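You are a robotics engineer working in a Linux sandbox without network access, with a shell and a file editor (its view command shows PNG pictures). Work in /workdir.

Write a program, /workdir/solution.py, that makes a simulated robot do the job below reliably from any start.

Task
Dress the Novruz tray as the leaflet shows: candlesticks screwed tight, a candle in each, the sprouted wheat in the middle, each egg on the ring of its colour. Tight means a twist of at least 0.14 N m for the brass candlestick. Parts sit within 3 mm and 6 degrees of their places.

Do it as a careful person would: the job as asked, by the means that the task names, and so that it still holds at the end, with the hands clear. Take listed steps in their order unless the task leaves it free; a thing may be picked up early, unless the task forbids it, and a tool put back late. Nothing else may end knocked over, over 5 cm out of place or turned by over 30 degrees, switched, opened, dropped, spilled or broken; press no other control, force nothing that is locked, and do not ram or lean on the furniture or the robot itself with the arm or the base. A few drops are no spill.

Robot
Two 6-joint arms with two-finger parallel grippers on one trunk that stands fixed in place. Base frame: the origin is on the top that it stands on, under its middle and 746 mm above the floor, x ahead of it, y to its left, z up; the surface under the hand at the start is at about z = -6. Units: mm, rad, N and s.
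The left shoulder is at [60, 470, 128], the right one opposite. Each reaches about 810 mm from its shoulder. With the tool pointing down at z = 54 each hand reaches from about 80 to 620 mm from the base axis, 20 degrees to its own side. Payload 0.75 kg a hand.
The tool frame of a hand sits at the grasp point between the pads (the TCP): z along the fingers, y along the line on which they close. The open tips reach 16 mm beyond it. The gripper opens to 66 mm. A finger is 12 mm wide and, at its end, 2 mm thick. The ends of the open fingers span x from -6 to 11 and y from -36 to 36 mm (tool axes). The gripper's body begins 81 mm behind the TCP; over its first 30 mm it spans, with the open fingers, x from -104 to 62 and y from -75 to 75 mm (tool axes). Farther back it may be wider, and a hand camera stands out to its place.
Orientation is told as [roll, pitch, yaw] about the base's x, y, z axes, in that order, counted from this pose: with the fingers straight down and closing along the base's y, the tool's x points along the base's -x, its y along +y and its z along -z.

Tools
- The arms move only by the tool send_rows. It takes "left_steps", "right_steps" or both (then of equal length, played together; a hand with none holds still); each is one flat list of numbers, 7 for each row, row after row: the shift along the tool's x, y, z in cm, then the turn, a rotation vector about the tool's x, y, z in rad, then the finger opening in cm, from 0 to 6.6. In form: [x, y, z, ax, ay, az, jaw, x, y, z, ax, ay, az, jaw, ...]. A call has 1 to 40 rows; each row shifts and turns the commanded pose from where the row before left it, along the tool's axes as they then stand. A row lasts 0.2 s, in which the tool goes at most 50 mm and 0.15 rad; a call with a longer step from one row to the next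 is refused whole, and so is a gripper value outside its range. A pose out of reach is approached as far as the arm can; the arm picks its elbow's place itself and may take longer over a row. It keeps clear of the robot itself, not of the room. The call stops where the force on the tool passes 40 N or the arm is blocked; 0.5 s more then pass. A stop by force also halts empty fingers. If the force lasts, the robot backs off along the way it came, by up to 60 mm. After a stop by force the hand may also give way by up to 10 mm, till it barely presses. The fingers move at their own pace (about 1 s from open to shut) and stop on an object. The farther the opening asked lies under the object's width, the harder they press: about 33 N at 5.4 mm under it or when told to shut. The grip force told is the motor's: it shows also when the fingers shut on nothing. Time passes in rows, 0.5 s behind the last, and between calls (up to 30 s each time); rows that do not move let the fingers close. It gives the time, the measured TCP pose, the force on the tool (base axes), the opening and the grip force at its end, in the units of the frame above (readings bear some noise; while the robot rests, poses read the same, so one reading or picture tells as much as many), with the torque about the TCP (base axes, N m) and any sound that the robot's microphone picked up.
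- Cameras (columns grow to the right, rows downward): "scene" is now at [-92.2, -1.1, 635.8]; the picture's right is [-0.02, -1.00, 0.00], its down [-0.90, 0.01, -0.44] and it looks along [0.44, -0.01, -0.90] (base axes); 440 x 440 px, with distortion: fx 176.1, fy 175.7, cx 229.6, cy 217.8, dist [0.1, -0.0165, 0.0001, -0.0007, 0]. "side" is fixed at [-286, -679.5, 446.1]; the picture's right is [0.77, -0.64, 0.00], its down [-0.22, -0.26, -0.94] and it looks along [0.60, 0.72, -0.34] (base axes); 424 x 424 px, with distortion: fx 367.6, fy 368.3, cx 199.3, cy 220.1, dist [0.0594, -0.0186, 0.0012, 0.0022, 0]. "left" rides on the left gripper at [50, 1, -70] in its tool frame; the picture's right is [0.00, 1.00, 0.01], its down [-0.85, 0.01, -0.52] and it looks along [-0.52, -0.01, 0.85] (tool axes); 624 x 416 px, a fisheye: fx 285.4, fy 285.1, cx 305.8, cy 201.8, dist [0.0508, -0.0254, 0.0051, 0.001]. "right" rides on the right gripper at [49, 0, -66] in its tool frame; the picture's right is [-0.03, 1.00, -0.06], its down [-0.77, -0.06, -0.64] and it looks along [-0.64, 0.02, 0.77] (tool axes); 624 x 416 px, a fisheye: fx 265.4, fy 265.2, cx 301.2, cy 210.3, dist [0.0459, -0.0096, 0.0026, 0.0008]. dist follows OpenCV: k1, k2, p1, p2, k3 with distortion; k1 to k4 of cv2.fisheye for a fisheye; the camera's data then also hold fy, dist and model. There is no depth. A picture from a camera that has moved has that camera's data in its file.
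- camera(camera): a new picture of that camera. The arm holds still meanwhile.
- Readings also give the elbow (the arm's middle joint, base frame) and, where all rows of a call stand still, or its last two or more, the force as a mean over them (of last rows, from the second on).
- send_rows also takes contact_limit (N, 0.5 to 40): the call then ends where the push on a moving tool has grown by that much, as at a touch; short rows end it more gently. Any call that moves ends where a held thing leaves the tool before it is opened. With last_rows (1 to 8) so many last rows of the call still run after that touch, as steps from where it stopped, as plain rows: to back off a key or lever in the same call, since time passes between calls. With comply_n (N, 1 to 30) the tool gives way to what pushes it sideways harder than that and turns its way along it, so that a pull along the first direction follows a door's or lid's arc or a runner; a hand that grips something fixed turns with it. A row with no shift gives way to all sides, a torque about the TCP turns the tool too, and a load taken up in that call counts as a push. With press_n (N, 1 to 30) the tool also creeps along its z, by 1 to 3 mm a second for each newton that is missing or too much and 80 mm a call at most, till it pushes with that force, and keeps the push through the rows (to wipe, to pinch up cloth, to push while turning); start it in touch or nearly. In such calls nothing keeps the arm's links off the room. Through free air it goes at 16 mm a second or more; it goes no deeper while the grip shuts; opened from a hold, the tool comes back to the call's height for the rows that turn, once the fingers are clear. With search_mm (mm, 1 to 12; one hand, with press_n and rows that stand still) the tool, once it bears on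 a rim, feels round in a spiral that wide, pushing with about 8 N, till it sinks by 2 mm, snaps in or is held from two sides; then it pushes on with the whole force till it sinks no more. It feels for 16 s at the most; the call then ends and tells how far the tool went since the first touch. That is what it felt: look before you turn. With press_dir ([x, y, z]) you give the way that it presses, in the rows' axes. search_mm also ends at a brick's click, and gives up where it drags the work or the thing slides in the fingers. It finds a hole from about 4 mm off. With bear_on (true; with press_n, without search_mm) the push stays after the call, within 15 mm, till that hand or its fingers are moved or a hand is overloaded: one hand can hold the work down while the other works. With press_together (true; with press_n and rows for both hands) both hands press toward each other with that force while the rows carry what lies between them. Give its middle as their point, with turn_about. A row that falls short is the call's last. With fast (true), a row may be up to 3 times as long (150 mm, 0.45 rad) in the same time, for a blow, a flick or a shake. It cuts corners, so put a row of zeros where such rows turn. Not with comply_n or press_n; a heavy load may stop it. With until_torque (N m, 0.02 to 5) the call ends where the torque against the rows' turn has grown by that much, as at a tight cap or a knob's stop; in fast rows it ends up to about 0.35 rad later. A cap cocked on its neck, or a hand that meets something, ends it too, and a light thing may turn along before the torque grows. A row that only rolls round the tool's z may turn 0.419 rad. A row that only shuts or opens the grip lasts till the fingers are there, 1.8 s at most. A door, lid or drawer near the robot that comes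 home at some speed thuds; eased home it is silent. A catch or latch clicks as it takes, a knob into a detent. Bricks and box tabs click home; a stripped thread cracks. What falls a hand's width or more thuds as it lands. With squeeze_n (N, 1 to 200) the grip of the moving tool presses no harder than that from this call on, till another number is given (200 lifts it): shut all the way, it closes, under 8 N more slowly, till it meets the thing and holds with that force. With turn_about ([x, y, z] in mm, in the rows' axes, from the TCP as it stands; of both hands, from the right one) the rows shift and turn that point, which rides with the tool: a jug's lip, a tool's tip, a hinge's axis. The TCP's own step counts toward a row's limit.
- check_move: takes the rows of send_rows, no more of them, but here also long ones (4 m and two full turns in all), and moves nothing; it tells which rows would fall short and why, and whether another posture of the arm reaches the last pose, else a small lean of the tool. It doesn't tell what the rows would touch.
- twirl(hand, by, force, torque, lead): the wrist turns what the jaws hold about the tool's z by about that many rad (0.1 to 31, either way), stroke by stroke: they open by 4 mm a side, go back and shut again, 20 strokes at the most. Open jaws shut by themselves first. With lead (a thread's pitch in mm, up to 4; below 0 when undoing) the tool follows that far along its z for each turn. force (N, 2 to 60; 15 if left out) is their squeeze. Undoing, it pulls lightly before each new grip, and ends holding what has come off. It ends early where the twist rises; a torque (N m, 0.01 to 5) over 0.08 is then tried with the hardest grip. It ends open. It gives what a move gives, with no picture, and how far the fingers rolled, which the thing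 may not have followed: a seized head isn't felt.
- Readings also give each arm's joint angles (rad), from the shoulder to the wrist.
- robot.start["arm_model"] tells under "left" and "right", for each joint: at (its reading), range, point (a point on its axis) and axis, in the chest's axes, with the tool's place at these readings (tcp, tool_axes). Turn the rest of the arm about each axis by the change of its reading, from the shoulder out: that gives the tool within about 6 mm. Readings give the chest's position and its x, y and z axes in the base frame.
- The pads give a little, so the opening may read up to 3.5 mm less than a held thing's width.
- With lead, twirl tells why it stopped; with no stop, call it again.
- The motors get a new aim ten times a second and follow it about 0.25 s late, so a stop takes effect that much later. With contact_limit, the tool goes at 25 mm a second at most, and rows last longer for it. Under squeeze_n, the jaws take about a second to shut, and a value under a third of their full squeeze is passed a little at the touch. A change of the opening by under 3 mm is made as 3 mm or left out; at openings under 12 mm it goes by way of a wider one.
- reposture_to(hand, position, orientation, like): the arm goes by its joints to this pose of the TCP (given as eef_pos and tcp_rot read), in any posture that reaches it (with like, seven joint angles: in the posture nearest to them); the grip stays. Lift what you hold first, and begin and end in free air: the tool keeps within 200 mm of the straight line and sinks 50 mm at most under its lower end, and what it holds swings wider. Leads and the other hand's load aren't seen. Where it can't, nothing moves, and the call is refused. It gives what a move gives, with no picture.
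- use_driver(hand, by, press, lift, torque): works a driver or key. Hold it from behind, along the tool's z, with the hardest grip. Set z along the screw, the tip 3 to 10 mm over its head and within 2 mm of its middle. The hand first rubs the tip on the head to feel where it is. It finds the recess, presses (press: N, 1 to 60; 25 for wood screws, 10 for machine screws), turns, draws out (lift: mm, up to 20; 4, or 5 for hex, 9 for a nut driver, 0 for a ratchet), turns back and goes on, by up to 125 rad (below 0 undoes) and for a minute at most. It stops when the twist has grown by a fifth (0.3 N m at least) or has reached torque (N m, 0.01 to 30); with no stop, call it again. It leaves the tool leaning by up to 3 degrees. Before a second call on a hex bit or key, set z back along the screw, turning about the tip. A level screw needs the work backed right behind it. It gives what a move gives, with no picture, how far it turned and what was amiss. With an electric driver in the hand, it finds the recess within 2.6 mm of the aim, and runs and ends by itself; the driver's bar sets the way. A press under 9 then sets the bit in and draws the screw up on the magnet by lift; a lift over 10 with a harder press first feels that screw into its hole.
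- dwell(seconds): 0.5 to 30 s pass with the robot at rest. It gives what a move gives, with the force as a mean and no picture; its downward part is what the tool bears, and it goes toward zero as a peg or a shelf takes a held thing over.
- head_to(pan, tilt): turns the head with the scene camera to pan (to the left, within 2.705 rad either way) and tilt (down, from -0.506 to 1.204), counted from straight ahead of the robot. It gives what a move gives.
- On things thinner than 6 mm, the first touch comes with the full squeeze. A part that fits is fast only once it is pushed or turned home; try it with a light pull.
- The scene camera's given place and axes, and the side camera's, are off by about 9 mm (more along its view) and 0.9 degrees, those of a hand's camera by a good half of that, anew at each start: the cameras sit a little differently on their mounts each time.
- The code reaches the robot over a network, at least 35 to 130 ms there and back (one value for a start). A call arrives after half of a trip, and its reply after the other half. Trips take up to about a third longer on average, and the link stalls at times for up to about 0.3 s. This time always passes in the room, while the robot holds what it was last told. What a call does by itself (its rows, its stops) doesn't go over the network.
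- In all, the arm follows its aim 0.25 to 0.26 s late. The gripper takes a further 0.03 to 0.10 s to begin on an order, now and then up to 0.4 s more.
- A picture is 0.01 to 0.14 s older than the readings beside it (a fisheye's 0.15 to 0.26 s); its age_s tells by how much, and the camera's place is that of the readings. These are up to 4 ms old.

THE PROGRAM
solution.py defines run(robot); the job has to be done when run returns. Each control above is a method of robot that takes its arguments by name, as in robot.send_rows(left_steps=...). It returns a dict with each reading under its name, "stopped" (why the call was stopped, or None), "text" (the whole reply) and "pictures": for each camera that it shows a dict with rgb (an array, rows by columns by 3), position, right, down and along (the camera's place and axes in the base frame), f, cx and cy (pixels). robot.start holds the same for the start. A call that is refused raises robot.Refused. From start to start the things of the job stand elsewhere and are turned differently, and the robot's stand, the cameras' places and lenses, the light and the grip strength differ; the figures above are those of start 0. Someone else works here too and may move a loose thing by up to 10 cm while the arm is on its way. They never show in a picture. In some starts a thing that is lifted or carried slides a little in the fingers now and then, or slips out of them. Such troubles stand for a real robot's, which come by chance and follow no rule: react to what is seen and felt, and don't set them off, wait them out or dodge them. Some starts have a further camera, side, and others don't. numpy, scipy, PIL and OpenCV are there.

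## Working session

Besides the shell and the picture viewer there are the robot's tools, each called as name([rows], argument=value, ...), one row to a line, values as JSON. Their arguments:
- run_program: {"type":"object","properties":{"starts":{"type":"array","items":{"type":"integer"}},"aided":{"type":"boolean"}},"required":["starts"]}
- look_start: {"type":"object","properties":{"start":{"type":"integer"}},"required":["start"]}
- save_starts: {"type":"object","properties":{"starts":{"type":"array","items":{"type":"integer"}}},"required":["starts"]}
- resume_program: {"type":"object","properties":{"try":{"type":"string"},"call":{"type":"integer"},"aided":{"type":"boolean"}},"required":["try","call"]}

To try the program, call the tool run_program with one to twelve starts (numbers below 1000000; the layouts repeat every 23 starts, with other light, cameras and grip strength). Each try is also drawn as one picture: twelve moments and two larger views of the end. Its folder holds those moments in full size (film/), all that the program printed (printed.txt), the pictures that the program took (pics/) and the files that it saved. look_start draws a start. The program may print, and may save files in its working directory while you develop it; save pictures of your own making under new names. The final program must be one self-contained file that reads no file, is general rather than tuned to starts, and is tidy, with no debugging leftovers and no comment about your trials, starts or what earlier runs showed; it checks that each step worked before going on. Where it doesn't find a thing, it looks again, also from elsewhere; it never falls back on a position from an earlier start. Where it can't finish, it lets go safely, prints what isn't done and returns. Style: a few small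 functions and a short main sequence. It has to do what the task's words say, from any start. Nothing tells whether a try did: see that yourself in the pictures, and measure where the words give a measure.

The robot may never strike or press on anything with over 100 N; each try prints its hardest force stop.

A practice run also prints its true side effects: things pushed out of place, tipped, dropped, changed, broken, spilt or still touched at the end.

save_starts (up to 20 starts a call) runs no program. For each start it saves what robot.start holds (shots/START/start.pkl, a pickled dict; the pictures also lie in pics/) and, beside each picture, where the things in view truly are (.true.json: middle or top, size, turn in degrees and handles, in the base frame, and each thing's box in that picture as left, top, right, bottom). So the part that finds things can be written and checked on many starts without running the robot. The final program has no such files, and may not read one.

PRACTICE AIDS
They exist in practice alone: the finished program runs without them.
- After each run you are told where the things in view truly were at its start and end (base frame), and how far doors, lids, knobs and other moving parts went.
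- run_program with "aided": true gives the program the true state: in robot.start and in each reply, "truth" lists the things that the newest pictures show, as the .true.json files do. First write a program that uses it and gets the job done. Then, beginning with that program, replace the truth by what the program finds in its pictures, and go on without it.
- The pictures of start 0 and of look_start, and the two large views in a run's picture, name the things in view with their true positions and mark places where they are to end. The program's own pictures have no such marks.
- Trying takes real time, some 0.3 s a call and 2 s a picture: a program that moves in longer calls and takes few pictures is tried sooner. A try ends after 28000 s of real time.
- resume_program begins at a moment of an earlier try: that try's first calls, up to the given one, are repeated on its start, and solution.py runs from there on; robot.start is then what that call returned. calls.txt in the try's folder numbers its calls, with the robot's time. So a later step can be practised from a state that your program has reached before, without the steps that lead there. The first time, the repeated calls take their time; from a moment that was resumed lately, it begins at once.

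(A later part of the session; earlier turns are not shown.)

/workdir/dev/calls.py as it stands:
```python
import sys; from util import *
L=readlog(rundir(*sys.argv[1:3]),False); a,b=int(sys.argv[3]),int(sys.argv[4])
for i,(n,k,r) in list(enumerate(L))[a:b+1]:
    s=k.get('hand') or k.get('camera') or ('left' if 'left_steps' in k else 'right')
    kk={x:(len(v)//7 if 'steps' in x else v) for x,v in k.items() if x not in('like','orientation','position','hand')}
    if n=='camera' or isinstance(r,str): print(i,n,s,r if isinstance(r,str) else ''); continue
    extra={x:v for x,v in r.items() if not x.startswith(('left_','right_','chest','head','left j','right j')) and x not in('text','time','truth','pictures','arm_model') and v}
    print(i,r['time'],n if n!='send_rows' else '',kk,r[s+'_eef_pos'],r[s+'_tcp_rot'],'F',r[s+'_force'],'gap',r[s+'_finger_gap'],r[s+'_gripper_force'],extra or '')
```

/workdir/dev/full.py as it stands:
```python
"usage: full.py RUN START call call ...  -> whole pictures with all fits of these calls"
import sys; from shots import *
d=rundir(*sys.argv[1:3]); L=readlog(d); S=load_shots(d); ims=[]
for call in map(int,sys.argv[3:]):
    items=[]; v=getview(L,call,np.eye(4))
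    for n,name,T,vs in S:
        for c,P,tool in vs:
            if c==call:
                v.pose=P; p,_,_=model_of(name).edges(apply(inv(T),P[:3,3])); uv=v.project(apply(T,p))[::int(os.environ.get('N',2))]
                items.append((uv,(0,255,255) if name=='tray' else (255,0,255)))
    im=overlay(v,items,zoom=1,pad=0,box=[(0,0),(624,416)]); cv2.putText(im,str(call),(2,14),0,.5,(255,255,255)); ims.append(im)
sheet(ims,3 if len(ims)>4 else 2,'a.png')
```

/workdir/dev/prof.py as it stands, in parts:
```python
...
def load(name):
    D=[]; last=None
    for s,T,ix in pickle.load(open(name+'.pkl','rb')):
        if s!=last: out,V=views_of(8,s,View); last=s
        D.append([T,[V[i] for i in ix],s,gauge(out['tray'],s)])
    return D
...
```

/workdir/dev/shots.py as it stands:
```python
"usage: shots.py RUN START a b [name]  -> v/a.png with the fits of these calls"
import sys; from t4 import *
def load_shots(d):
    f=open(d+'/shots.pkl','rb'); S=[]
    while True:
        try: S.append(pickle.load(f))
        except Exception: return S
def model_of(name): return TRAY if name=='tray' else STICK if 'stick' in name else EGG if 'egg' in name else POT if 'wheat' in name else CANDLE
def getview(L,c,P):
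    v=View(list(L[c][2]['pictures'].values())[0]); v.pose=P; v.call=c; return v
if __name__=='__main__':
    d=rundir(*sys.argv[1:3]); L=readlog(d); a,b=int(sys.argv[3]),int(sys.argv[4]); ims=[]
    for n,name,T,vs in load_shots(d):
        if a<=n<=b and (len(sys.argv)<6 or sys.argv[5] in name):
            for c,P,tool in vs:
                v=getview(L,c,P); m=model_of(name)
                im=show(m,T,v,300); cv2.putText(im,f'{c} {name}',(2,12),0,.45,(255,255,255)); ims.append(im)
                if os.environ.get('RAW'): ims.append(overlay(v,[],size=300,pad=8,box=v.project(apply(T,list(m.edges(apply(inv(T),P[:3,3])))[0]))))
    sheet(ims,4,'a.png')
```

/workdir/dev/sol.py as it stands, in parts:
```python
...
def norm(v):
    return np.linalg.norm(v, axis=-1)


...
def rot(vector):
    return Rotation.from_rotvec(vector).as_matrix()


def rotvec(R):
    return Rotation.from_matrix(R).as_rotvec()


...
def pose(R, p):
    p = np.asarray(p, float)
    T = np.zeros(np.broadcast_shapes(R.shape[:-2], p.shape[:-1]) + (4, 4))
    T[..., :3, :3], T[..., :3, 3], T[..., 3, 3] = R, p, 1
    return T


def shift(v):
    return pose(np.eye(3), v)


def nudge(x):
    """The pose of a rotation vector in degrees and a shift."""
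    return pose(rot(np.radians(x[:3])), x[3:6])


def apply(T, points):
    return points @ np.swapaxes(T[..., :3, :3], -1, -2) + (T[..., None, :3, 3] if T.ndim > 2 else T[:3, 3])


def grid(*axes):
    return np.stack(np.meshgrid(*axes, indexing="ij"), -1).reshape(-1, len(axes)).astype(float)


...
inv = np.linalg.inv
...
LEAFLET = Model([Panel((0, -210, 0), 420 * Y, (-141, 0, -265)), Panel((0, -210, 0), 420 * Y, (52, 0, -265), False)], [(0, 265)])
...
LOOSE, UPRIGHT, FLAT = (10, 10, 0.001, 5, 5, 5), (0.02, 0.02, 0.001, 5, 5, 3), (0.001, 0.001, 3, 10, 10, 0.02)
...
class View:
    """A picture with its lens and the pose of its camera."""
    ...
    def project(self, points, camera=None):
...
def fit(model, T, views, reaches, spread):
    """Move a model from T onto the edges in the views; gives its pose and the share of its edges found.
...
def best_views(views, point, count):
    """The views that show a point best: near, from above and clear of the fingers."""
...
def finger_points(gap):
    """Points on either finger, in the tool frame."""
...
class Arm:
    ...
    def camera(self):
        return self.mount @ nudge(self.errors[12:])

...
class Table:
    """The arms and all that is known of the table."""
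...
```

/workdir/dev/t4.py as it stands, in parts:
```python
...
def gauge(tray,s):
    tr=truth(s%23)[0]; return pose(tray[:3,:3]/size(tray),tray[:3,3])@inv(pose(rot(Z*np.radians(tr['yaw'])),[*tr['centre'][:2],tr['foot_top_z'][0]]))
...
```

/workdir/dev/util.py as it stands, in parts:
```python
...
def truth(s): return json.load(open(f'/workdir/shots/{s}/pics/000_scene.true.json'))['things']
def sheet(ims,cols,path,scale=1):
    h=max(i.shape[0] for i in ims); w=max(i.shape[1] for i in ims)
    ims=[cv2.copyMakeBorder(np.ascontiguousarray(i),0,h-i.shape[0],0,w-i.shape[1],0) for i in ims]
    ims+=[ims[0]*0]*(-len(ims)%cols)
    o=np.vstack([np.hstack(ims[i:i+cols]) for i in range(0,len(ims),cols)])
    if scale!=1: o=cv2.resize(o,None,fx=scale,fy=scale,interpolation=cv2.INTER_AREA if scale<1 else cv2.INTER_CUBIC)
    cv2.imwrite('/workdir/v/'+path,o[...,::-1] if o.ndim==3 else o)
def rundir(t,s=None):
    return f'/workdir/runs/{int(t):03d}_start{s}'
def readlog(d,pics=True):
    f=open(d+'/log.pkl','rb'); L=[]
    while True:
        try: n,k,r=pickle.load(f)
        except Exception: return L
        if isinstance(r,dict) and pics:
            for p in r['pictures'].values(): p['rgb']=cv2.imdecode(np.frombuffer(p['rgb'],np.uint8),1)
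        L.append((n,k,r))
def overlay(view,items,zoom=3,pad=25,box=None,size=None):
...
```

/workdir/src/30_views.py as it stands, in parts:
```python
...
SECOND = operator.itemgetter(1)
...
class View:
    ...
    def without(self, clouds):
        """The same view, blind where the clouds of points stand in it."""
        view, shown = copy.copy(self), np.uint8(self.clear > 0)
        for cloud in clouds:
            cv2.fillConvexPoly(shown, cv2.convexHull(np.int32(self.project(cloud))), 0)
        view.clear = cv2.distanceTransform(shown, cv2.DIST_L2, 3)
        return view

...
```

View /workdir/v/a.png

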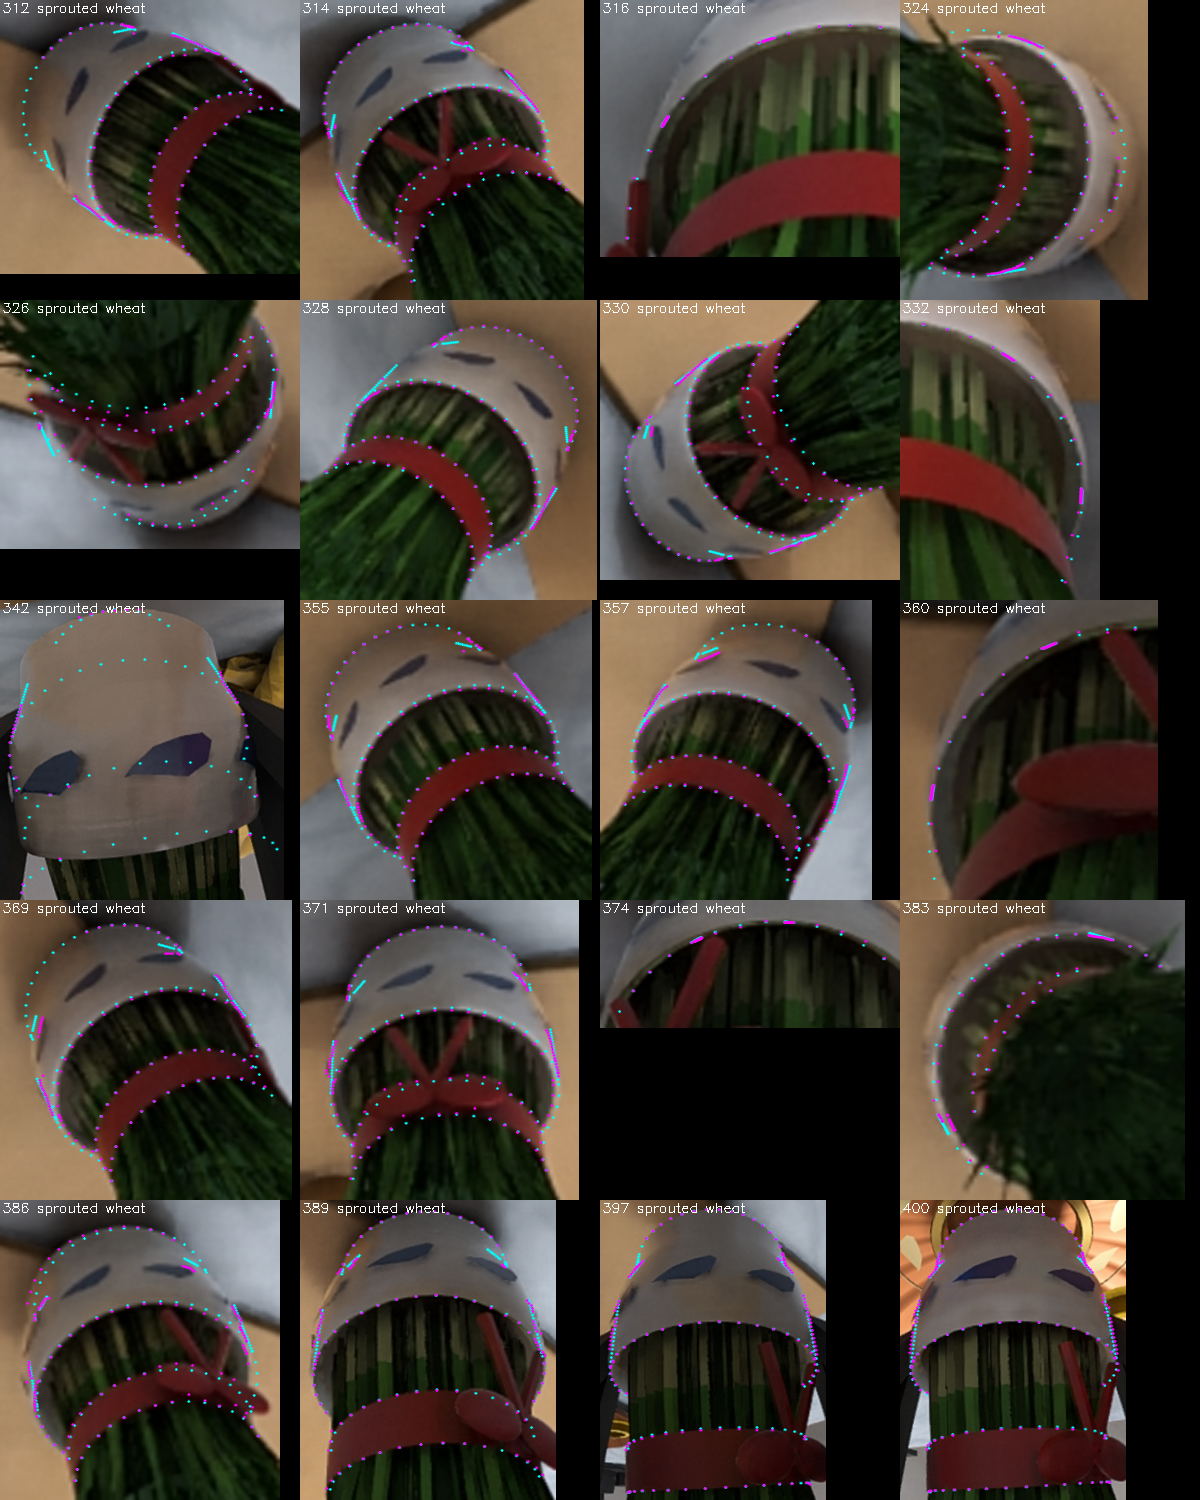

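```bash
cd /workdir/dev && cat > moved.py <<'E'
"usage: moved.py RUN [starts] -> when fixtures and bystanders moved"
import sys,glob; from util import *
for d in sorted(glob.glob(f'/workdir/runs/{int(sys.argv[1]):03d}_start*'),key=lambda d:int(d.split('start')[-1])):
    s=d.split('start')[-1]
    if sys.argv[2:] and s not in sys.argv[2:]: continue
    last={}; o=[]; f=open(d+'/log.pkl','rb'); i=-1
    while True:
        try: n,k,r=pickle.load(f); i+=1
        except Exception: break
        if not isinstance(r,dict): continue
        for t in r.get('truth',[]):
            if 'size' not in t or not os.environ.get('ALL') and any(w in t['name'].split() for w in ('egg','candle','candlestick','wheat')) and not any(w in t['name'] for w in('stand','board','rack')): continue
            c=np.array(t['centre']); y=t.get('yaw') or 0; p=last.setdefault(t['name'],[c,y,i]); dy=(y-p[1]+180)%360-180
            if np.linalg.norm(c-p[0])>2.3 or abs(dy)>1.5: o.append(f"{t['name'][:14]}@{p[2]}-{i}:{(c-p[0]).round().astype(int).tolist()},{dy:.0f}°"); p[:2]=c,y
            p[2]=i
    print(s,*o)
E
python3 moved.py 18; awk -F'[][ ]' '$2>=272 && $2<=300' ../runs/018_start9/dbg.txt | cut -c1-150; python3 calls.py 18 9 275 292 | cut -c1-220
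```

```text
0
4 copper novruz @129-130:[-1, 3, 0],-2° copper novruz @159-160:[-1, 3, 0],-2° copper novruz @288-289:[-1, -2, 0],-2° egg stand@393-394:[1, 3, 0],1°
9 copper novruz @500-501:[-1, -3, 0],-1° leaflet@596-597:[4, -3, 0],-1° leaflet@598-599:[5, -5, 0],-1° leaflet@599-600:[2, -3, 0],-1°
15 tin of metal p@232-233:[4, 1, -1],0° tin of metal p@240-241:[-1, -2, 1],0° copper novruz @296-297:[-2, 2, 0],1° egg stand@548-549:[-3, 1, 0],0°
19 copper novruz @220-221:[-2, -3, 0],-3° copper novruz @261-262:[-2, -3, 0],-1° candle board@655-656:[-2, -2, 0],0°
22 copper novruz @139-140:[-2, 2, 0],2°
[273 530s] travel 0.0
[275 534s] inspect sprouted wheat [ 208.2 -346.8   60.5] 0.31 0.5 0.5 <err 1.2 -0.6 1.0 tilt 0>
[275 534s] plan sprouted wheat right lean -27.0 pick 0.27 total 0.36 to 0 0.0
[275 534s] travel 5.3
[277 540s] hover [-0.4  1.5 -2.5] 35.27 0.92 <err 0.9 0.9 -1.5 tilt 0>
[278 548s] settle [-0.3  1.8 -1.3] [ 7.4 -0.8  0.4  1.7 -8.3  1.4]
[279 550s] settle [3.  1.7 2.8] [  1.7 -14.6  -7.4  -0.9  -0.7   3.9]
[282 553s] grip 66 66.0
[283 555s] SETBACK sprouted wheat stopped in row 5 (right hand): the arm was blocked; the commanded pose is now the measured one
[283 555s] CK
[283 555s] travel 1.3
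[287 560s] find_tray [-0.2  1.5  0. ] [0.82, 0.83]
[287 560s] travel 0.0
[289 564s] travel 1.3
[291 569s] inspect sprouted wheat [ 211.1 -346.9   59.6] 0.62 0.6 0.6 <err 3.6 -0.9 0.1 tilt 0>
[291 569s] travel 0.3
[293 573s] travel 0.9
[295 576s] inspect sprouted wheat [ 209.5 -347.    60.6] 0.3 0.54 0.54 <err 2.0 -1.0 1.1 tilt 0>
[295 576s] plan sprouted wheat right lean -36.0 pick 0.3 total 0.55 to 0 0.0
[295 576s] travel 7.14
[297 585s] hover [ 0.9 -1.  -0.9] 1.1 0.61 <err 2.9 -2.0 0.2 tilt 0>
[298 587s] settle [0.1 2.7 0.9] [ 3.8  0.9 -7.4  2.5  1.9 -2.8]
[299 588s] settle [ 0.1  0.7 -0.7] [-1.5  1.7 -0.9  2.5 -3.6 -4.7]
[300 589s] settle [-0.2  0.3  1.4] [-1.8 -5.5 -2.   4.1  3.7 -3. ]
275 camera right 
276 540.4  {'right_steps': 22} [209.1, -343.8, 82.9] [0.021, -0.492, 3.037] F [1.3, 0.2, 4.3] gap 66.0 0.1 
277 camera right 
278 547.9  {'right_steps': 33} [202.6, -339.0, 71.3] [0.527, -0.995, 2.691] F [-6.4, -4.0, 1.2] gap 66.0 0.1 
279 549.5  {'right_steps': 5} [206.1, -342.0, 62.6] [0.511, -0.984, 2.7] F [-1.4, 1.6, 10.3] gap 66.0 0.0 
280 551.1  {'right_steps': 5} [205.8, -345.3, 53.8] [0.522, -0.991, 2.688] F [0.2, -0.5, -0.6] gap 66.0 0.0 {'stopped': 'stopped in row 5 (right hand): the arm was blocked; the commanded pose is now the measured one', 's
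281 551.9  {'right_steps': 1} [205.4, -345.0, 54.5] [0.523, -0.995, 2.682] F [1.2, 0.9, -2.7] gap 66.0 0.1 {'stops so far': 1}
282 553.0  {'right_steps': 3, 'squeeze_n': 200} [205.4, -345.0, 54.5] [0.523, -0.995, 2.682] F [0.5, 1.1, -2.8] gap 66.0 0.1 {'stops so far': 1}
283 554.8  {'right_steps': 6} [205.5, -339.7, 85.9] [0.524, -1.005, 2.672] F [0.7, -1.6, -5.7] gap 66.0 0.1 {'stops so far': 1}
284 559.0  {'right_steps': 18} [283.9, -21.8, 216.1] [-0.079, 0.306, -2.739] F [-3.8, -11.5, -4.3] gap 66.0 0.0 {'stops so far': 1}
285 559.8 reposture_to {} [283.3, -18.7, 215.5] [-0.08, 0.316, -2.733] F [-0.1, 0.1, 1.6] gap 66.0 0.0 {'stops so far': 1}
286 camera right 
287 camera right 
288 564.1  {'right_steps': 17} [149.1, -289.5, 160.7] [-0.192, 0.698, 1.896] F [1.6, 6.5, -0.2] gap 66.0 0.0 {'stops so far': 1}
289 camera right 
290 568.9  {'right_steps': 20} [225.5, -402.4, 304.3] [0.272, 0.105, 0.518] F [3.7, 1.0, 4.6] gap 66.0 0.0 {'stops so far': 1}
291 camera right 
292 572.8  {'right_steps': 13} [219.4, -243.0, 141.1] [-0.606, 0.804, 0.588] F [-3.8, -8.5, 0.1] gap 66.0 0.0 {'stops so far': 1}
```

```bash
cd /workdir/dev && grep -h "leaflet" ../runs/018*/dbg.txt; awk -F'[][ ]' '$2>=590 && $2<=606' ../runs/018_start9/dbg.txt | cut -c1-150; python3 calls.py 18 9 594 604 | cut -c1-220; python3 full.py 18 9 592 594 596 604; python3 -c "
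from util import *
for t in truth(9): print(t)" | cut -c1-250
```

```text
[0 0s] leaflet 0.59 [668.4 -12.4 252.2]
[42 59s] leaflet 0.95 [638.2  11.1 260.1]
[75 101s] leaflet 0.7 <?>
[0 0s] leaflet 0.72 [559.2  71.1 262.7]
[34 57s] leaflet 0.96 [559.1  64.4 258.3]
[64 95s] leaflet 0.44 <err 3.0 -1.8 0.5 tilt 0>
[0 0s] leaflet 0.63 [663.1  10.5 263.2]
[37 57s] leaflet 0.95 [621.8   7.7 275.8]
[68 97s] leaflet 0.62 <?>
[0 0s] leaflet 0.8 [588.8  50.9 246.8]
[38 60s] leaflet 1.0 [589.5  54.6 242.3]
[69 98s] leaflet 0.27 <?>
[0 0s] leaflet 0.73 [559.4 -75.5 264.2]
[38 57s] leaflet 0.99 [566.9 -76.4 275.3]
[71 96s] leaflet 0.52 <err 1.1 0.6 -0.5 tilt 0>
[0 0s] leaflet 0.5 [692.4  53.  261.3]
[39 57s] leaflet 0.72 [678.7  67.2 260.1]
[69 93s] leaflet 0.26 <?>
[590 1122s] inspect red egg [391.7  70.   38.8] 1.58 0.76 0.76 <err 0.4 0.0 0.3 tilt 1>
[590 1122s] tray [-0.5  0.2  0.1] 0.8
[590 1122s] RESULT red egg [-0.3 -0.5 -0.8] 1.58 <true -0.4 0.5 -1.1 tilt 1>
[590 1122s] CK
[590 1122s] travel 0.0
[592 1125s] travel 0.0
[594 1128s] inspect yellow egg [559.2 334.8  21.9] 84.53 0.87 0.87 <err 0.5 -0.2 1.4 tilt 85>
[594 1128s] plan yellow egg left lean -54.0 pick 0.29 total 0.84 to 0 0.0
[594 1128s] travel 0.7
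[596 1131s] hover [ 0.  -0.   0.8] 0.28 0.93 <err 0.5 -0.2 2.2 tilt 85>
[597 1133s] settle [0.9 2.4 1.4] [ 3.7 -3.4  2.8  6.4 -2.3 -3.4]
[598 1134s] settle [-0.6  2.2 -0.5] [ 2.4 -0.8  3.7  2.9  1.7 -4.6]
[599 1136s] settle [ 0.9 -0.2  1.7] [ 1.1 -1.6 -3.8 -3.6  1.2  3.7]
[600 1137s] settle [ 0.6 -1.1  0.7] [ 0.4 -2.2  0.4 -3.7 -5.7 -2.2]
[601 1138s] settle [-0.7 -0.8 -1.1] [-1.4  2.1 -0.9 -3.1  1.7  1.3]
[602 1141s] grip 0 44.6
[604 1142s] held [1.4 0.1 0.2] 0.61 0.81 tilt 84.37 <err -0.1 0.3 0.8 tilt 85>
[604 1142s] carry 0.5 [-0.6  0.6  1.7 -1.1  1.1  2.2]
[604 1142s] travel 1.45
[606 1147s] held [ 0.5  0.1 -1.5] 0.68 0.79 tilt 0.58 <err 0.0 0.3 0.8 tilt 1>
[606 1147s] tray [-0.   0.9  0.1] 0.74
[606 1147s]   rel [ 0.5  1.5 19.2] <true 0.2 2.1 18.9 tilt 1>
594 camera left 
595 1131.2  {'left_steps': 12} [555.1, 328.6, 58.7] [0.234, 0.518, -2.002] F [-1.0, -0.2, 5.9] gap 57.8 0.1 {'stops so far': 1}
596 camera left 
597 1132.9  {'left_steps': 5} [556.2, 329.2, 49.3] [0.236, 0.515, -2.002] F [-3.5, 2.2, 6.1] gap 57.8 0.0 {'stops so far': 1}
598 1134.3  {'left_steps': 4} [554.7, 329.0, 47.4] [0.229, 0.513, -2.002] F [-10.0, 5.8, 4.1] gap 57.8 0.1 {'stops so far': 1}
599 1135.8  {'left_steps': 5} [557.9, 325.4, 36.7] [0.234, 0.508, -2.005] F [-4.9, 3.4, 5.1] gap 57.8 0.0 {'stops so far': 1}
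600 1137.4  {'left_steps': 5} [558.5, 323.9, 28.8] [0.239, 0.504, -2.002] F [0.3, 1.1, 6.9] gap 57.8 0.0 {'stops so far': 1}
601 1138.5  {'left_steps': 3} [557.3, 324.2, 27.0] [0.227, 0.508, -2.009] F [-0.1, 0.5, 4.6] gap 57.8 0.0 {'stops so far': 1}
602 1140.7  {'left_steps': 3, 'squeeze_n': 12} [554.6, 324.1, 25.0] [0.213, 0.517, -2.023] F [-5.2, 2.9, 3.2] gap 44.6 9.7 {'stops so far': 1}
603 1142.5  {'left_steps': 6} [551.8, 322.5, 58.8] [0.2, 0.519, -2.033] F [0.2, -0.1, -5.5] gap 44.6 9.7 {'stops so far': 1}
604 camera left 
{'name': 'copper novruz tray', 'centre': [316.0, 18.0, 9.0], 'size': [284.0, 284.0, 21.0], 'yaw': 159.0, 'tilt': 0, 'foot_top_z': [-1.0, 20.0], 'box': [198, 217, 282, 290]}
{'name': 'green dyed egg', 'centre': [233.0, 476.0, 21.0], 'size': [46.0, 46.0, 59.0], 'yaw': -62.0, 'tilt': 101, 'foot_top_z': [-13.0, 54.0], 'box': [91, 250, 109, 268]}
{'name': 'blue dyed egg', 'centre': [279.0, 294.0, 30.0], 'size': [46.0, 46.0, 59.0], 'yaw': -86.0, 'tilt': 93, 'foot_top_z': [0.0, 59.0], 'box': [150, 242, 166, 258]}
{'name': 'yellow dyed egg', 'centre': [562.0, 333.0, 21.0], 'size': [46.0, 46.0, 59.0], 'yaw': 143.0, 'tilt': 85, 'foot_top_z': [-14.0, 56.0], 'box': [163, 188, 176, 199]}
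{'name': 'red dyed egg', 'centre': [416.0, 213.0, 30.0], 'size': [46.0, 46.0, 59.0], 'yaw': -158.0, 'tilt': 83, 'foot_top_z': [-2.0, 61.0], 'box': [182, 215, 198, 227]}
{'name': 'red novruz candle', 'centre': [383.0, -239.0, 74.0], 'size': [21.0, 21.0, 133.0], 'yaw': -164.0, 'tilt': 0, 'foot_top_z': [7.0, 140.0], 'box': [311, 216, 328, 239]}
{'name': 'red novruz candle', 'centre': [366.0, -300.0, 74.0], 'size': [21.0, 21.0, 133.0], 'yaw': -20.0, 'tilt': 0, 'foot_top_z': [7.0, 140.0], 'box': [330, 220, 350, 245]}
{'name': 'pot of sprouted wheat', 'centre': [208.0, -346.0, 60.0], 'size': [59.0, 59.0, 105.0], 'yaw': 50.0, 'tilt': 0, 'foot_top_z': [7.0, 112.0], 'box': [349, 266, 392, 302]}
{'name': 'brass candlestick', 'centre': [320.0, -231.0, 29.0], 'size': [44.0, 44.0, 58.0], 'yaw': -13.0, 'tilt': 81, 'foot_top_z': [2.0, 55.0], 'box': [307, 243, 322, 263]}
{'name': 'brass candlestick', 'centre': [322.0, -374.0, 29.0], 'size': [44.0, 44.0, 58.0], 'yaw': -174.0, 'tilt': 81, 'foot_top_z': [2.0, 55.0], 'box': [352, 246, 370, 266]}
{'name': 'egg stand', 'centre': [355.0, 299.0, 9.0], 'size': [179.0, 179.0, 21.0], 'yaw': -92.0, 'tilt': 0, 'foot_top_z': [-1.0, 20.0], 'box': [131, 215, 191, 261]}
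{'name': 'candle board', 'centre': [306.0, -279.0, 17.0], 'size': [200.0, 200.0, 36.0], 'yaw': -105.0, 'tilt': 0, 'foot_top_z': [-1.0, 35.0], 'box': [292, 230, 362, 301]}
{'name': 'leaflet', 'centre': [608.0, 84.0, 131.0], 'size': [420.0, 193.0, 265.0], 'yaw': -99.0, 'tilt': 0, 'foot_top_z': [-1.0, 264.0], 'box': [175, 126, 292, 218]}
```

View /workdir/v/a.png

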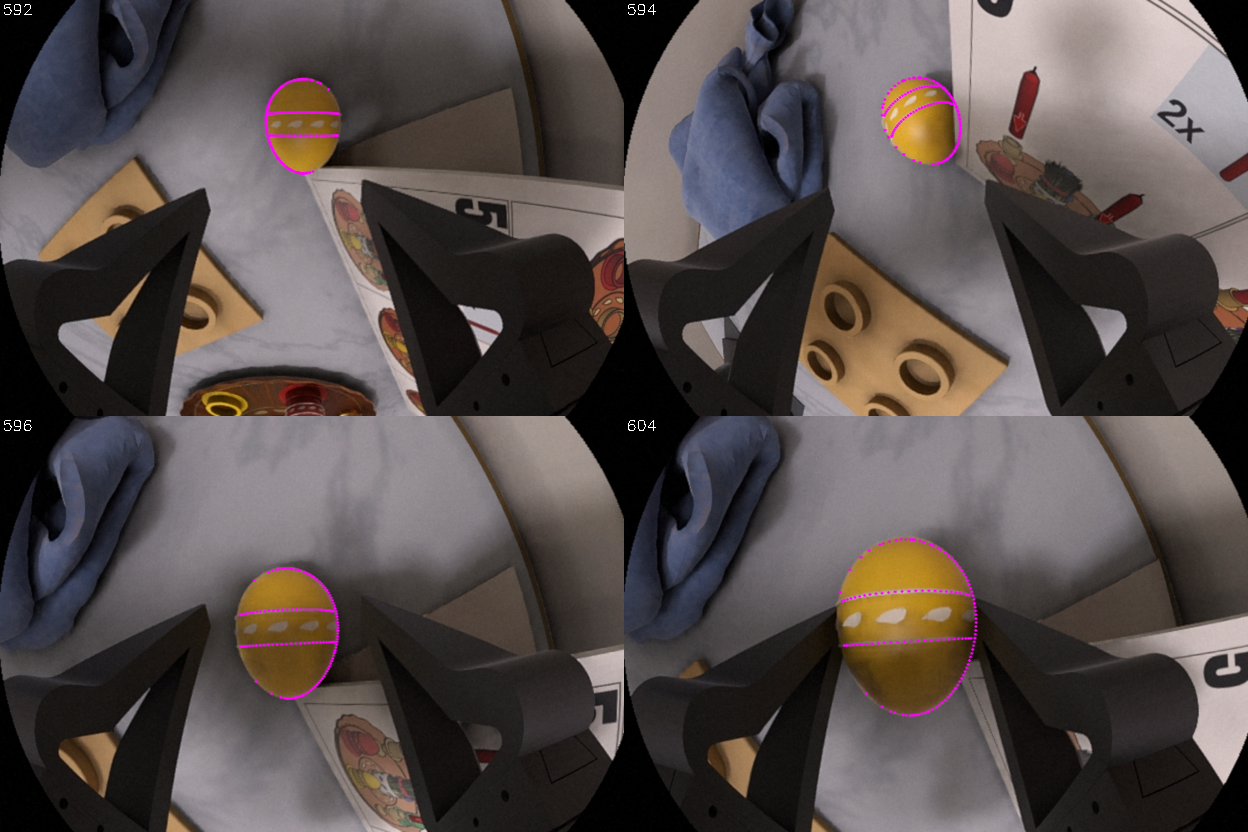

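```bash
cd /workdir/dev && cat > ck.py <<'E'
from shots import *
import sol
sol.dbg=lambda *a:None; sol.shot=sol.truly=sol.offby=lambda *a:''
class R: pass
def things(t): return [t.tray,t.leaflet,t.stand,t.board,*t.things]
def cks(d): return sorted(int(p.split('ck')[-1][:-4]) for p in glob.glob(d+'/ck*.pkl'))
def load(run,s,n=None):
    d=rundir(run,s); L=readlog(d); n=max(c for c in cks(d) if c<=n) if n else cks(d)[0]; st=pickle.load(open(f'{d}/ck{n}.pkl','rb'))
    r=R(); r.start=L[0][2]; t=Table(r)
    for a,x in zip(t.arms+things(t),st['arms']+st['things']): a.__dict__.update(x)
    t.clutter=st['clutter']; t.views=[getview(L,c,P) for _,c,P in st['views']]
    return t,L
E
cat > t26.py <<'E'
from ck import *
ims=[]
for s in (0,4,9,15,19,22):
    t,L=load(18,s); G=gauge(t.tray.pose,s); tr=[x for x in truth(s) if x['name']=='leaflet'][0]
    Tt=G@pose(rot(Z*np.radians(tr['yaw']+90)),tr['centre'])@shift([45,0,132.5])
    print(s,(t.leaflet.pose-Tt)[:3,3],np.degrees(rotvec(t.leaflet.pose[:3,:3]@Tt[:3,:3].T)),Tt[:3,3],tr['size'],'true support',fit(LEAFLET,Tt,t.views,(6,4,3),FLAT)[1], 'tray',t.tray.pose[:2,3])
    c=[i for i,(n,k,r) in enumerate(L) if k.get('camera')=='scene'][0]; v=View(L[c][2]['pictures']['scene'])
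    for w in [v]+best_views(t.views,Tt[:3,3]*[.8,1,0],2):
        ims.append(overlay(w,[(w.project(apply(T,LEAFLET.parts[0].points)),c) for T,c in((Tt,(0,255,0)),(t.leaflet.pose,(255,0,255)))],size=420,pad=0,box=[(0,0),(624,416)] if w is not v else [(100,60),(380,300)]))
sheet(ims[6:9]+ims[15:],3,'a.png')
E
python3 t26.py
```

```text
0 [ 1.87 -0.62  0.5 ] [-0.    0.   -0.46] [633.38   3.62 257.83] [420.0, 193.0, 265.0] true support 0.4908424908424908 tray [317.53 -16.04]
4 [ 1.07  0.58 -0.5 ] [-0.    0.   -0.08] [562.6  -83.09 262.61] [420.0, 193.0, 265.0] true support 0.3497854077253219 tray [230.28  12.16]
9 [ 18.17 -14.58   0.5 ] [-0.   -0.   -5.73] [650.76  78.9  262.96] [420.0, 193.0, 265.0] true support 0.43509615384615385 tray [314.69  17.84]
15 [ 3.05 -2.13  0.5 ] [-0.    0.   -0.49] [548.88  61.78 262.24] [420.0, 193.0, 265.0] true support 0.286734693877551 tray [266.74   0.35]
19 [ 3.21  0.12 -0.49] [-0.   0.  -0.2] [623.28   7.3  259.56] [420.0, 193.0, 265.0] true support 0.4202733485193622 tray [327.27  72.56]
22 [10.09 -2.23 -0.5 ] [ 0.    0.   -1.65] [572.78  58.22 256.59] [420.0, 193.0, 265.0] true support 0.5504358655043586 tray [232.37  -9.02]
```

View /workdir/v/a.png

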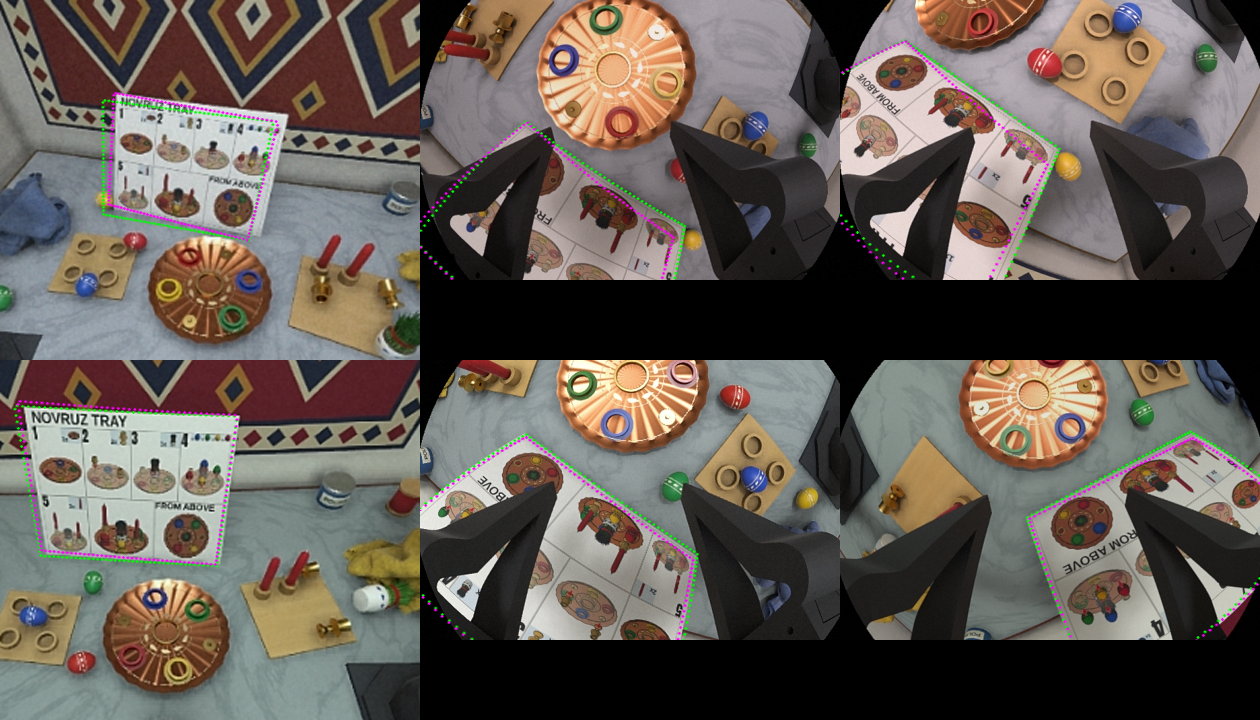

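```bash
cd /workdir/dev && cat > t27.py <<'E'
from ck import *
import time
for s in (0,4,9,15,19,22):
    t,L=load(18,s); G=gauge(t.tray.pose,s); tr=[x for x in truth(s) if x['name']=='leaflet'][0]
    Tt=G@pose(rot(Z*np.radians(tr['yaw']+90)),tr['centre'])@shift([45,0,132.5])
    V=[]
    for v in t.views:
        a=t.arms[L[v.call][1]['camera']=='right']; tool=v.pose@inv(a.camera()); V.append(v.without(apply(tool,f) for f in finger_points(66)))
    t.views=V; rng=np.random.default_rng(0)
    for k in range(3):
        T0=t.leaflet.pose if not k else Tt@nudge(rng.normal(size=6)*[0,0,3,12,12,0]); t0=time.time()
        near=best_views(t.views,apply(T0,[-141,0,-265]),5)
        F=sorted((fit(LEAFLET,T0@nudge(x),near,(8,6,4,3,2),FLAT) for x in grid([0],[0],[-4,0,4],[-20,-7,7],[-15,0,15],[0])),key=SECOND,reverse=True)
        T,sup=F[0]; print(s,(T-Tt)[:2,3],np.degrees(rotvec(T[:3,:3]@Tt[:3,:3].T))[2].round(2),round(sup,2),'wrong best',[round(float(x),2) for T,x in F if norm((T-Tt)[:3,3])>6][:1],round(time.time()-t0,1))
E
python3 t27.py
```

```text
0 [ 1.51 -0.82] -0.44 0.71 wrong best [0.7] 0.9
0 [ 1.67 -0.78] -0.42 0.72 wrong best [0.65] 1.0
0 [ 1.67 -0.84] -0.45 0.69 wrong best [0.65] 0.9
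4 [0.21 0.56] 0.23 0.64 wrong best [0.61] 1.0
4 [0.07 0.7 ] 0.23 0.67 wrong best [0.58] 1.0
4 [0.06 0.7 ] 0.22 0.67 wrong best [0.5] 0.9
9 [2.24 0.61] 0.06 0.65 wrong best [0.5] 0.9
9 [2.45 0.68] 0.06 0.64 wrong best [0.6] 1.0
9 [2.45 0.69] 0.05 0.64 wrong best [0.61] 1.0
15 [ 1.13 -1.15] -0.09 0.57 wrong best [0.5] 1.0
15 [ 1.18 -1.43] -0.19 0.56 wrong best [0.49] 1.0
15 [ 0.77 -0.57] -0.31 0.6 wrong best [0.28] 1.0
19 [ 1.72 -0.05] -0.22 0.57 wrong best [0.49] 1.0
19 [1.88 0.14] -0.18 0.63 wrong best [0.63] 1.0
19 [ 2.17 -0.14] -0.19 0.6 wrong best [0.49] 1.0
22 [ 1.79 -2.53] -0.72 0.78 wrong best [0.69] 0.9
22 [ 1.66 -2.59] -0.72 0.82 wrong best [0.68] 1.0
22 [ 1.68 -2.57] -0.72 0.8 wrong best [0.64] 1.0
```

```bash
cd /workdir/dev && for s in 4 15 19; do grep -h "stroke\|roll\|SETBACK candlestick" ../runs/018_start$s/dbg.txt | cut -c1-175 | sed 's/stopped in row//; s/(right hand): the torque against the turn//' ; echo; done | head -75; RAW=1 python3 shots.py 18 4 128 142 stick
```

```text
[120 204s] stroke [-0.2 -0.1  4. ] 0.5 <err -1.4 -1.1 0.8 tilt 0>
[123 219s] roll 3.7 0.98 25.9 {}
[127 228s] stroke [-0.2 -0.1  3.4] 0.52 <err -1.5 -0.9 1.5 tilt 0>
[130 246s] roll 3.7 0.99 25.9 {}
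[134 254s] stroke [-0.1 -0.1  3.7] 0.59 <err -1.9 5.5 1.8 tilt 0>
[138 274s] roll 3.7 0.99 25.9 {}
[142 283s] stroke [0.1 0.  5.5] 0.14 <err -1.9 -1.1 2.2 tilt 0>
[142 283s] SETBACK candlestick it has come off its stud
[156 308s] stroke [-0.1 -0.   2. ] 0.5 <err -0.5 -1.5 0.9 tilt 0>
[160 328s] roll 3.7 0.98 25.9 {}
[165 336s] stroke [-0.2 -0.   1.1] 0.51 <err 0.4 2.0 1.4 tilt 0>
[171 346s] roll 3.7 -1.93 25.9 {'stopped': ' 9 (left hand): the torque grew by the amount asked; the commanded pose is now the measured one'}
[175 350s] stroke [-0.2 -0.1  1.6] 0.6 <err -0.6 2.2 1.3 tilt 0>
[180 358s] roll 3.7 -2.38 25.9 {'stopped': ' 5 (left hand): the torque grew by the amount asked; the commanded pose is now the measured one'}
[184 362s] stroke [-0.2 -0.1  1.2] 0.57 <err -0.3 2.0 1.4 tilt 0>
[188 379s] roll 0.6 -2.21 25.9 {'stopped': ' 36 (left hand): the torque grew by the amount asked; the commanded pose is now the measured one'}
[276 528s] stroke [ 0.  -0.3  4.1] 0.72 <err -1.0 -1.7 0.6 tilt 0>
[279 546s] roll 5.4 2.68 25.9 {}
[284 558s] stroke [-0.  -0.3  3.1] 0.7 <err -1.0 -4.0 0.9 tilt 0>
[289 578s] roll 5.4 2.69 26.3 {}
[294 589s] stroke [-0.  -0.4  2.4] 0.62 <err -2.1 -5.7 1.0 tilt 0>
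[298 605s] roll 5.4 1.91 26.6 {'stopped': ' 35 (right hand): the torque grew by the amount asked; the commanded pose is now the measured one'}
[302 615s] stroke [ 0.2 -0.7  1.9] 0.58 <err -1.8 -6.8 1.6 tilt 0>
[308 625s] roll 5.4 -2.21 25.9 {'stopped': ' 5 (right hand): the torque grew by the amount asked; the commanded pose is now the measured one'}
[313 628s] stroke [0.  0.1 4.2] 0.13 <err -0.3 -1.3 2.7 tilt 0>
[313 628s] SETBACK candlestick it has come off its stud
[324 645s] stroke [ 0.1 -0.3  1.2] 0.67 <err 1.4 0.6 1.2 tilt 0>
[328 651s] roll 5.4 -2.67 26.5 {'stopped': ' 2 (right hand): the torque grew by the amount asked; the commanded pose is now the measured one'}
[332 654s] stroke [-0.  -0.3  1.3] 0.64 <err 1.3 0.6 1.2 tilt 0>
[337 662s] roll 0.6 -2.66 26.1 {'stopped': ' 5 (right hand): the torque grew by the amount asked; the commanded pose is now the measured one'}

[103 194s] stroke [0.1 0.  4. ] 0.66 <err -0.8 0.4 1.0 tilt 0>
[107 214s] roll 5.4 2.69 26.0 {}
[112 225s] stroke [0.2 0.  3. ] 0.64 <err -1.9 1.6 0.7 tilt 0>
[117 247s] roll 5.4 2.69 26.7 {}
[122 259s] stroke [0.2 0.1 1.9] 0.67 <err -1.9 1.6 0.8 tilt 0>
[127 273s] roll 5.4 2.68 26.7 {}
[132 284s] stroke [0.2 0.1 1. ] 0.67 <err -3.3 3.6 0.8 tilt 0>
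[135 294s] roll 5.4 0.21 26.0 {'stopped': ' 23 (left hand): the torque grew by the amount asked; the commanded pose is now the measured one'}
[139 302s] stroke [0.1 0.1 2.6] 0.23 <err -1.8 0.4 4.2 tilt 0>
[139 302s] SETBACK candlestick it has come off its stud
[149 319s] stroke [0.1 0.  0.3] 0.73 <err 0.9 0.1 1.2 tilt 0>
[153 324s] roll 5.4 -2.62 26.7 {'stopped': ' 3 (left hand): the torque grew by the amount asked; the commanded pose is now the measured one'}
[157 328s] stroke [0.1 0.1 0.2] 0.7 <err 1.1 0.3 1.1 tilt 0>
[164 349s] roll 0.6 -2.1 23.7 {}
[168 354s] stroke [ 0.2 -0.   0.5] 0.66 <err 0.9 0.3 1.3 tilt 0>
[173 361s] roll 5.4 -2.68 26.2 {'stopped': ' 2 (left hand): the torque grew by the amount asked; the commanded pose is now the measured one'}
[177 364s] stroke [0.2 0.2 0.3] 0.6 <err 1.2 -0.6 1.4 tilt 0>
[180 369s] roll 0.6 -2.65 26.0 {'stopped': ' 5 (left hand): the torque grew by the amount asked; the commanded pose is now the measured one'}
[241 482s] SETBACK candlestick it is not held as meant
[293 571s] stroke [ 0.1 -0.1  4.5] 0.68 <err -0.2 -0.2 1.2 tilt 0>
[297 592s] roll 5.4 2.68 26.0 {}
[302 604s] stroke [-0.1 -0.2  3.1] 0.78 <err -1.2 -0.1 1.3 tilt 0>
[307 622s] roll 5.4 2.69 26.7 {}
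[312 634s] stroke [ 0.  -0.2  2.1] 0.69 <err -1.2 -0.4 1.2 tilt 0>
[317 654s] roll 5.4 2.68 26.7 {}
[322 666s] stroke [ 0.  -0.2  1.1] 0.71 <err -4.1 -0.8 1.2 tilt 0>
[328 682s] roll 5.4 0.1 26.0 {'stopped': ' 22 (right hand): the torque grew by the amount asked; the commanded pose is now the measured one'}
[332 689s] stroke [ 0.  -0.1  0.7] 0.78 <err -3.9 -1.4 1.5 tilt 0>
[337 708s] roll 0.6 -2.23 26.0 {'stopped': ' 34 (right hand): the torque grew by the amount asked; the commanded pose is now the measured one'}

[105 193s] stroke [0.3 0.  3.5] 0.54 <err 0.7 1.4 0.6 tilt 0>
[108 212s] roll 5.4 2.69 26.1 {}
[113 224s] stroke [0.1 0.3 2.6] 0.57 <err 1.6 1.8 1.0 tilt 0>
[117 238s] roll 5.4 2.69 26.5 {}
[122 250s] stroke [0.1 0.2 1.7] 0.63 <err 2.1 2.1 1.2 tilt 0>
[126 268s] roll 5.4 2.69 26.5 {}
[131 280s] stroke [0.1 0.2 0.6] 0.57 <err 1.9 1.6 1.1 tilt 0>
[138 296s] roll 5.4 0.04 26.1 {'stopped': ' 21 (left hand): the torque grew by the amount asked; the commanded pose is now the measured one'}
[142 304s] stroke [0.  0.2 0.1] 0.58 <err 1.7 2.5 0.5 tilt 0>
[148 318s] roll 0.6 -2.45 26.1 {'stopped': ' 19 (left hand): the torque grew by the amount asked; the commanded pose is now the measured one'}
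[205 421s] stroke [-0.1  0.   4.5] 0.58 <err 1.2 0.5 0.9 tilt 0>
[209 442s] roll 5.4 2.69 26.5 {}
[215 454s] stroke [-0.2 -0.   3.4] 0.59 <err -1.6 -1.5 0.8 tilt 0>
[221 476s] roll 5.4 2.69 26.1 {}
```

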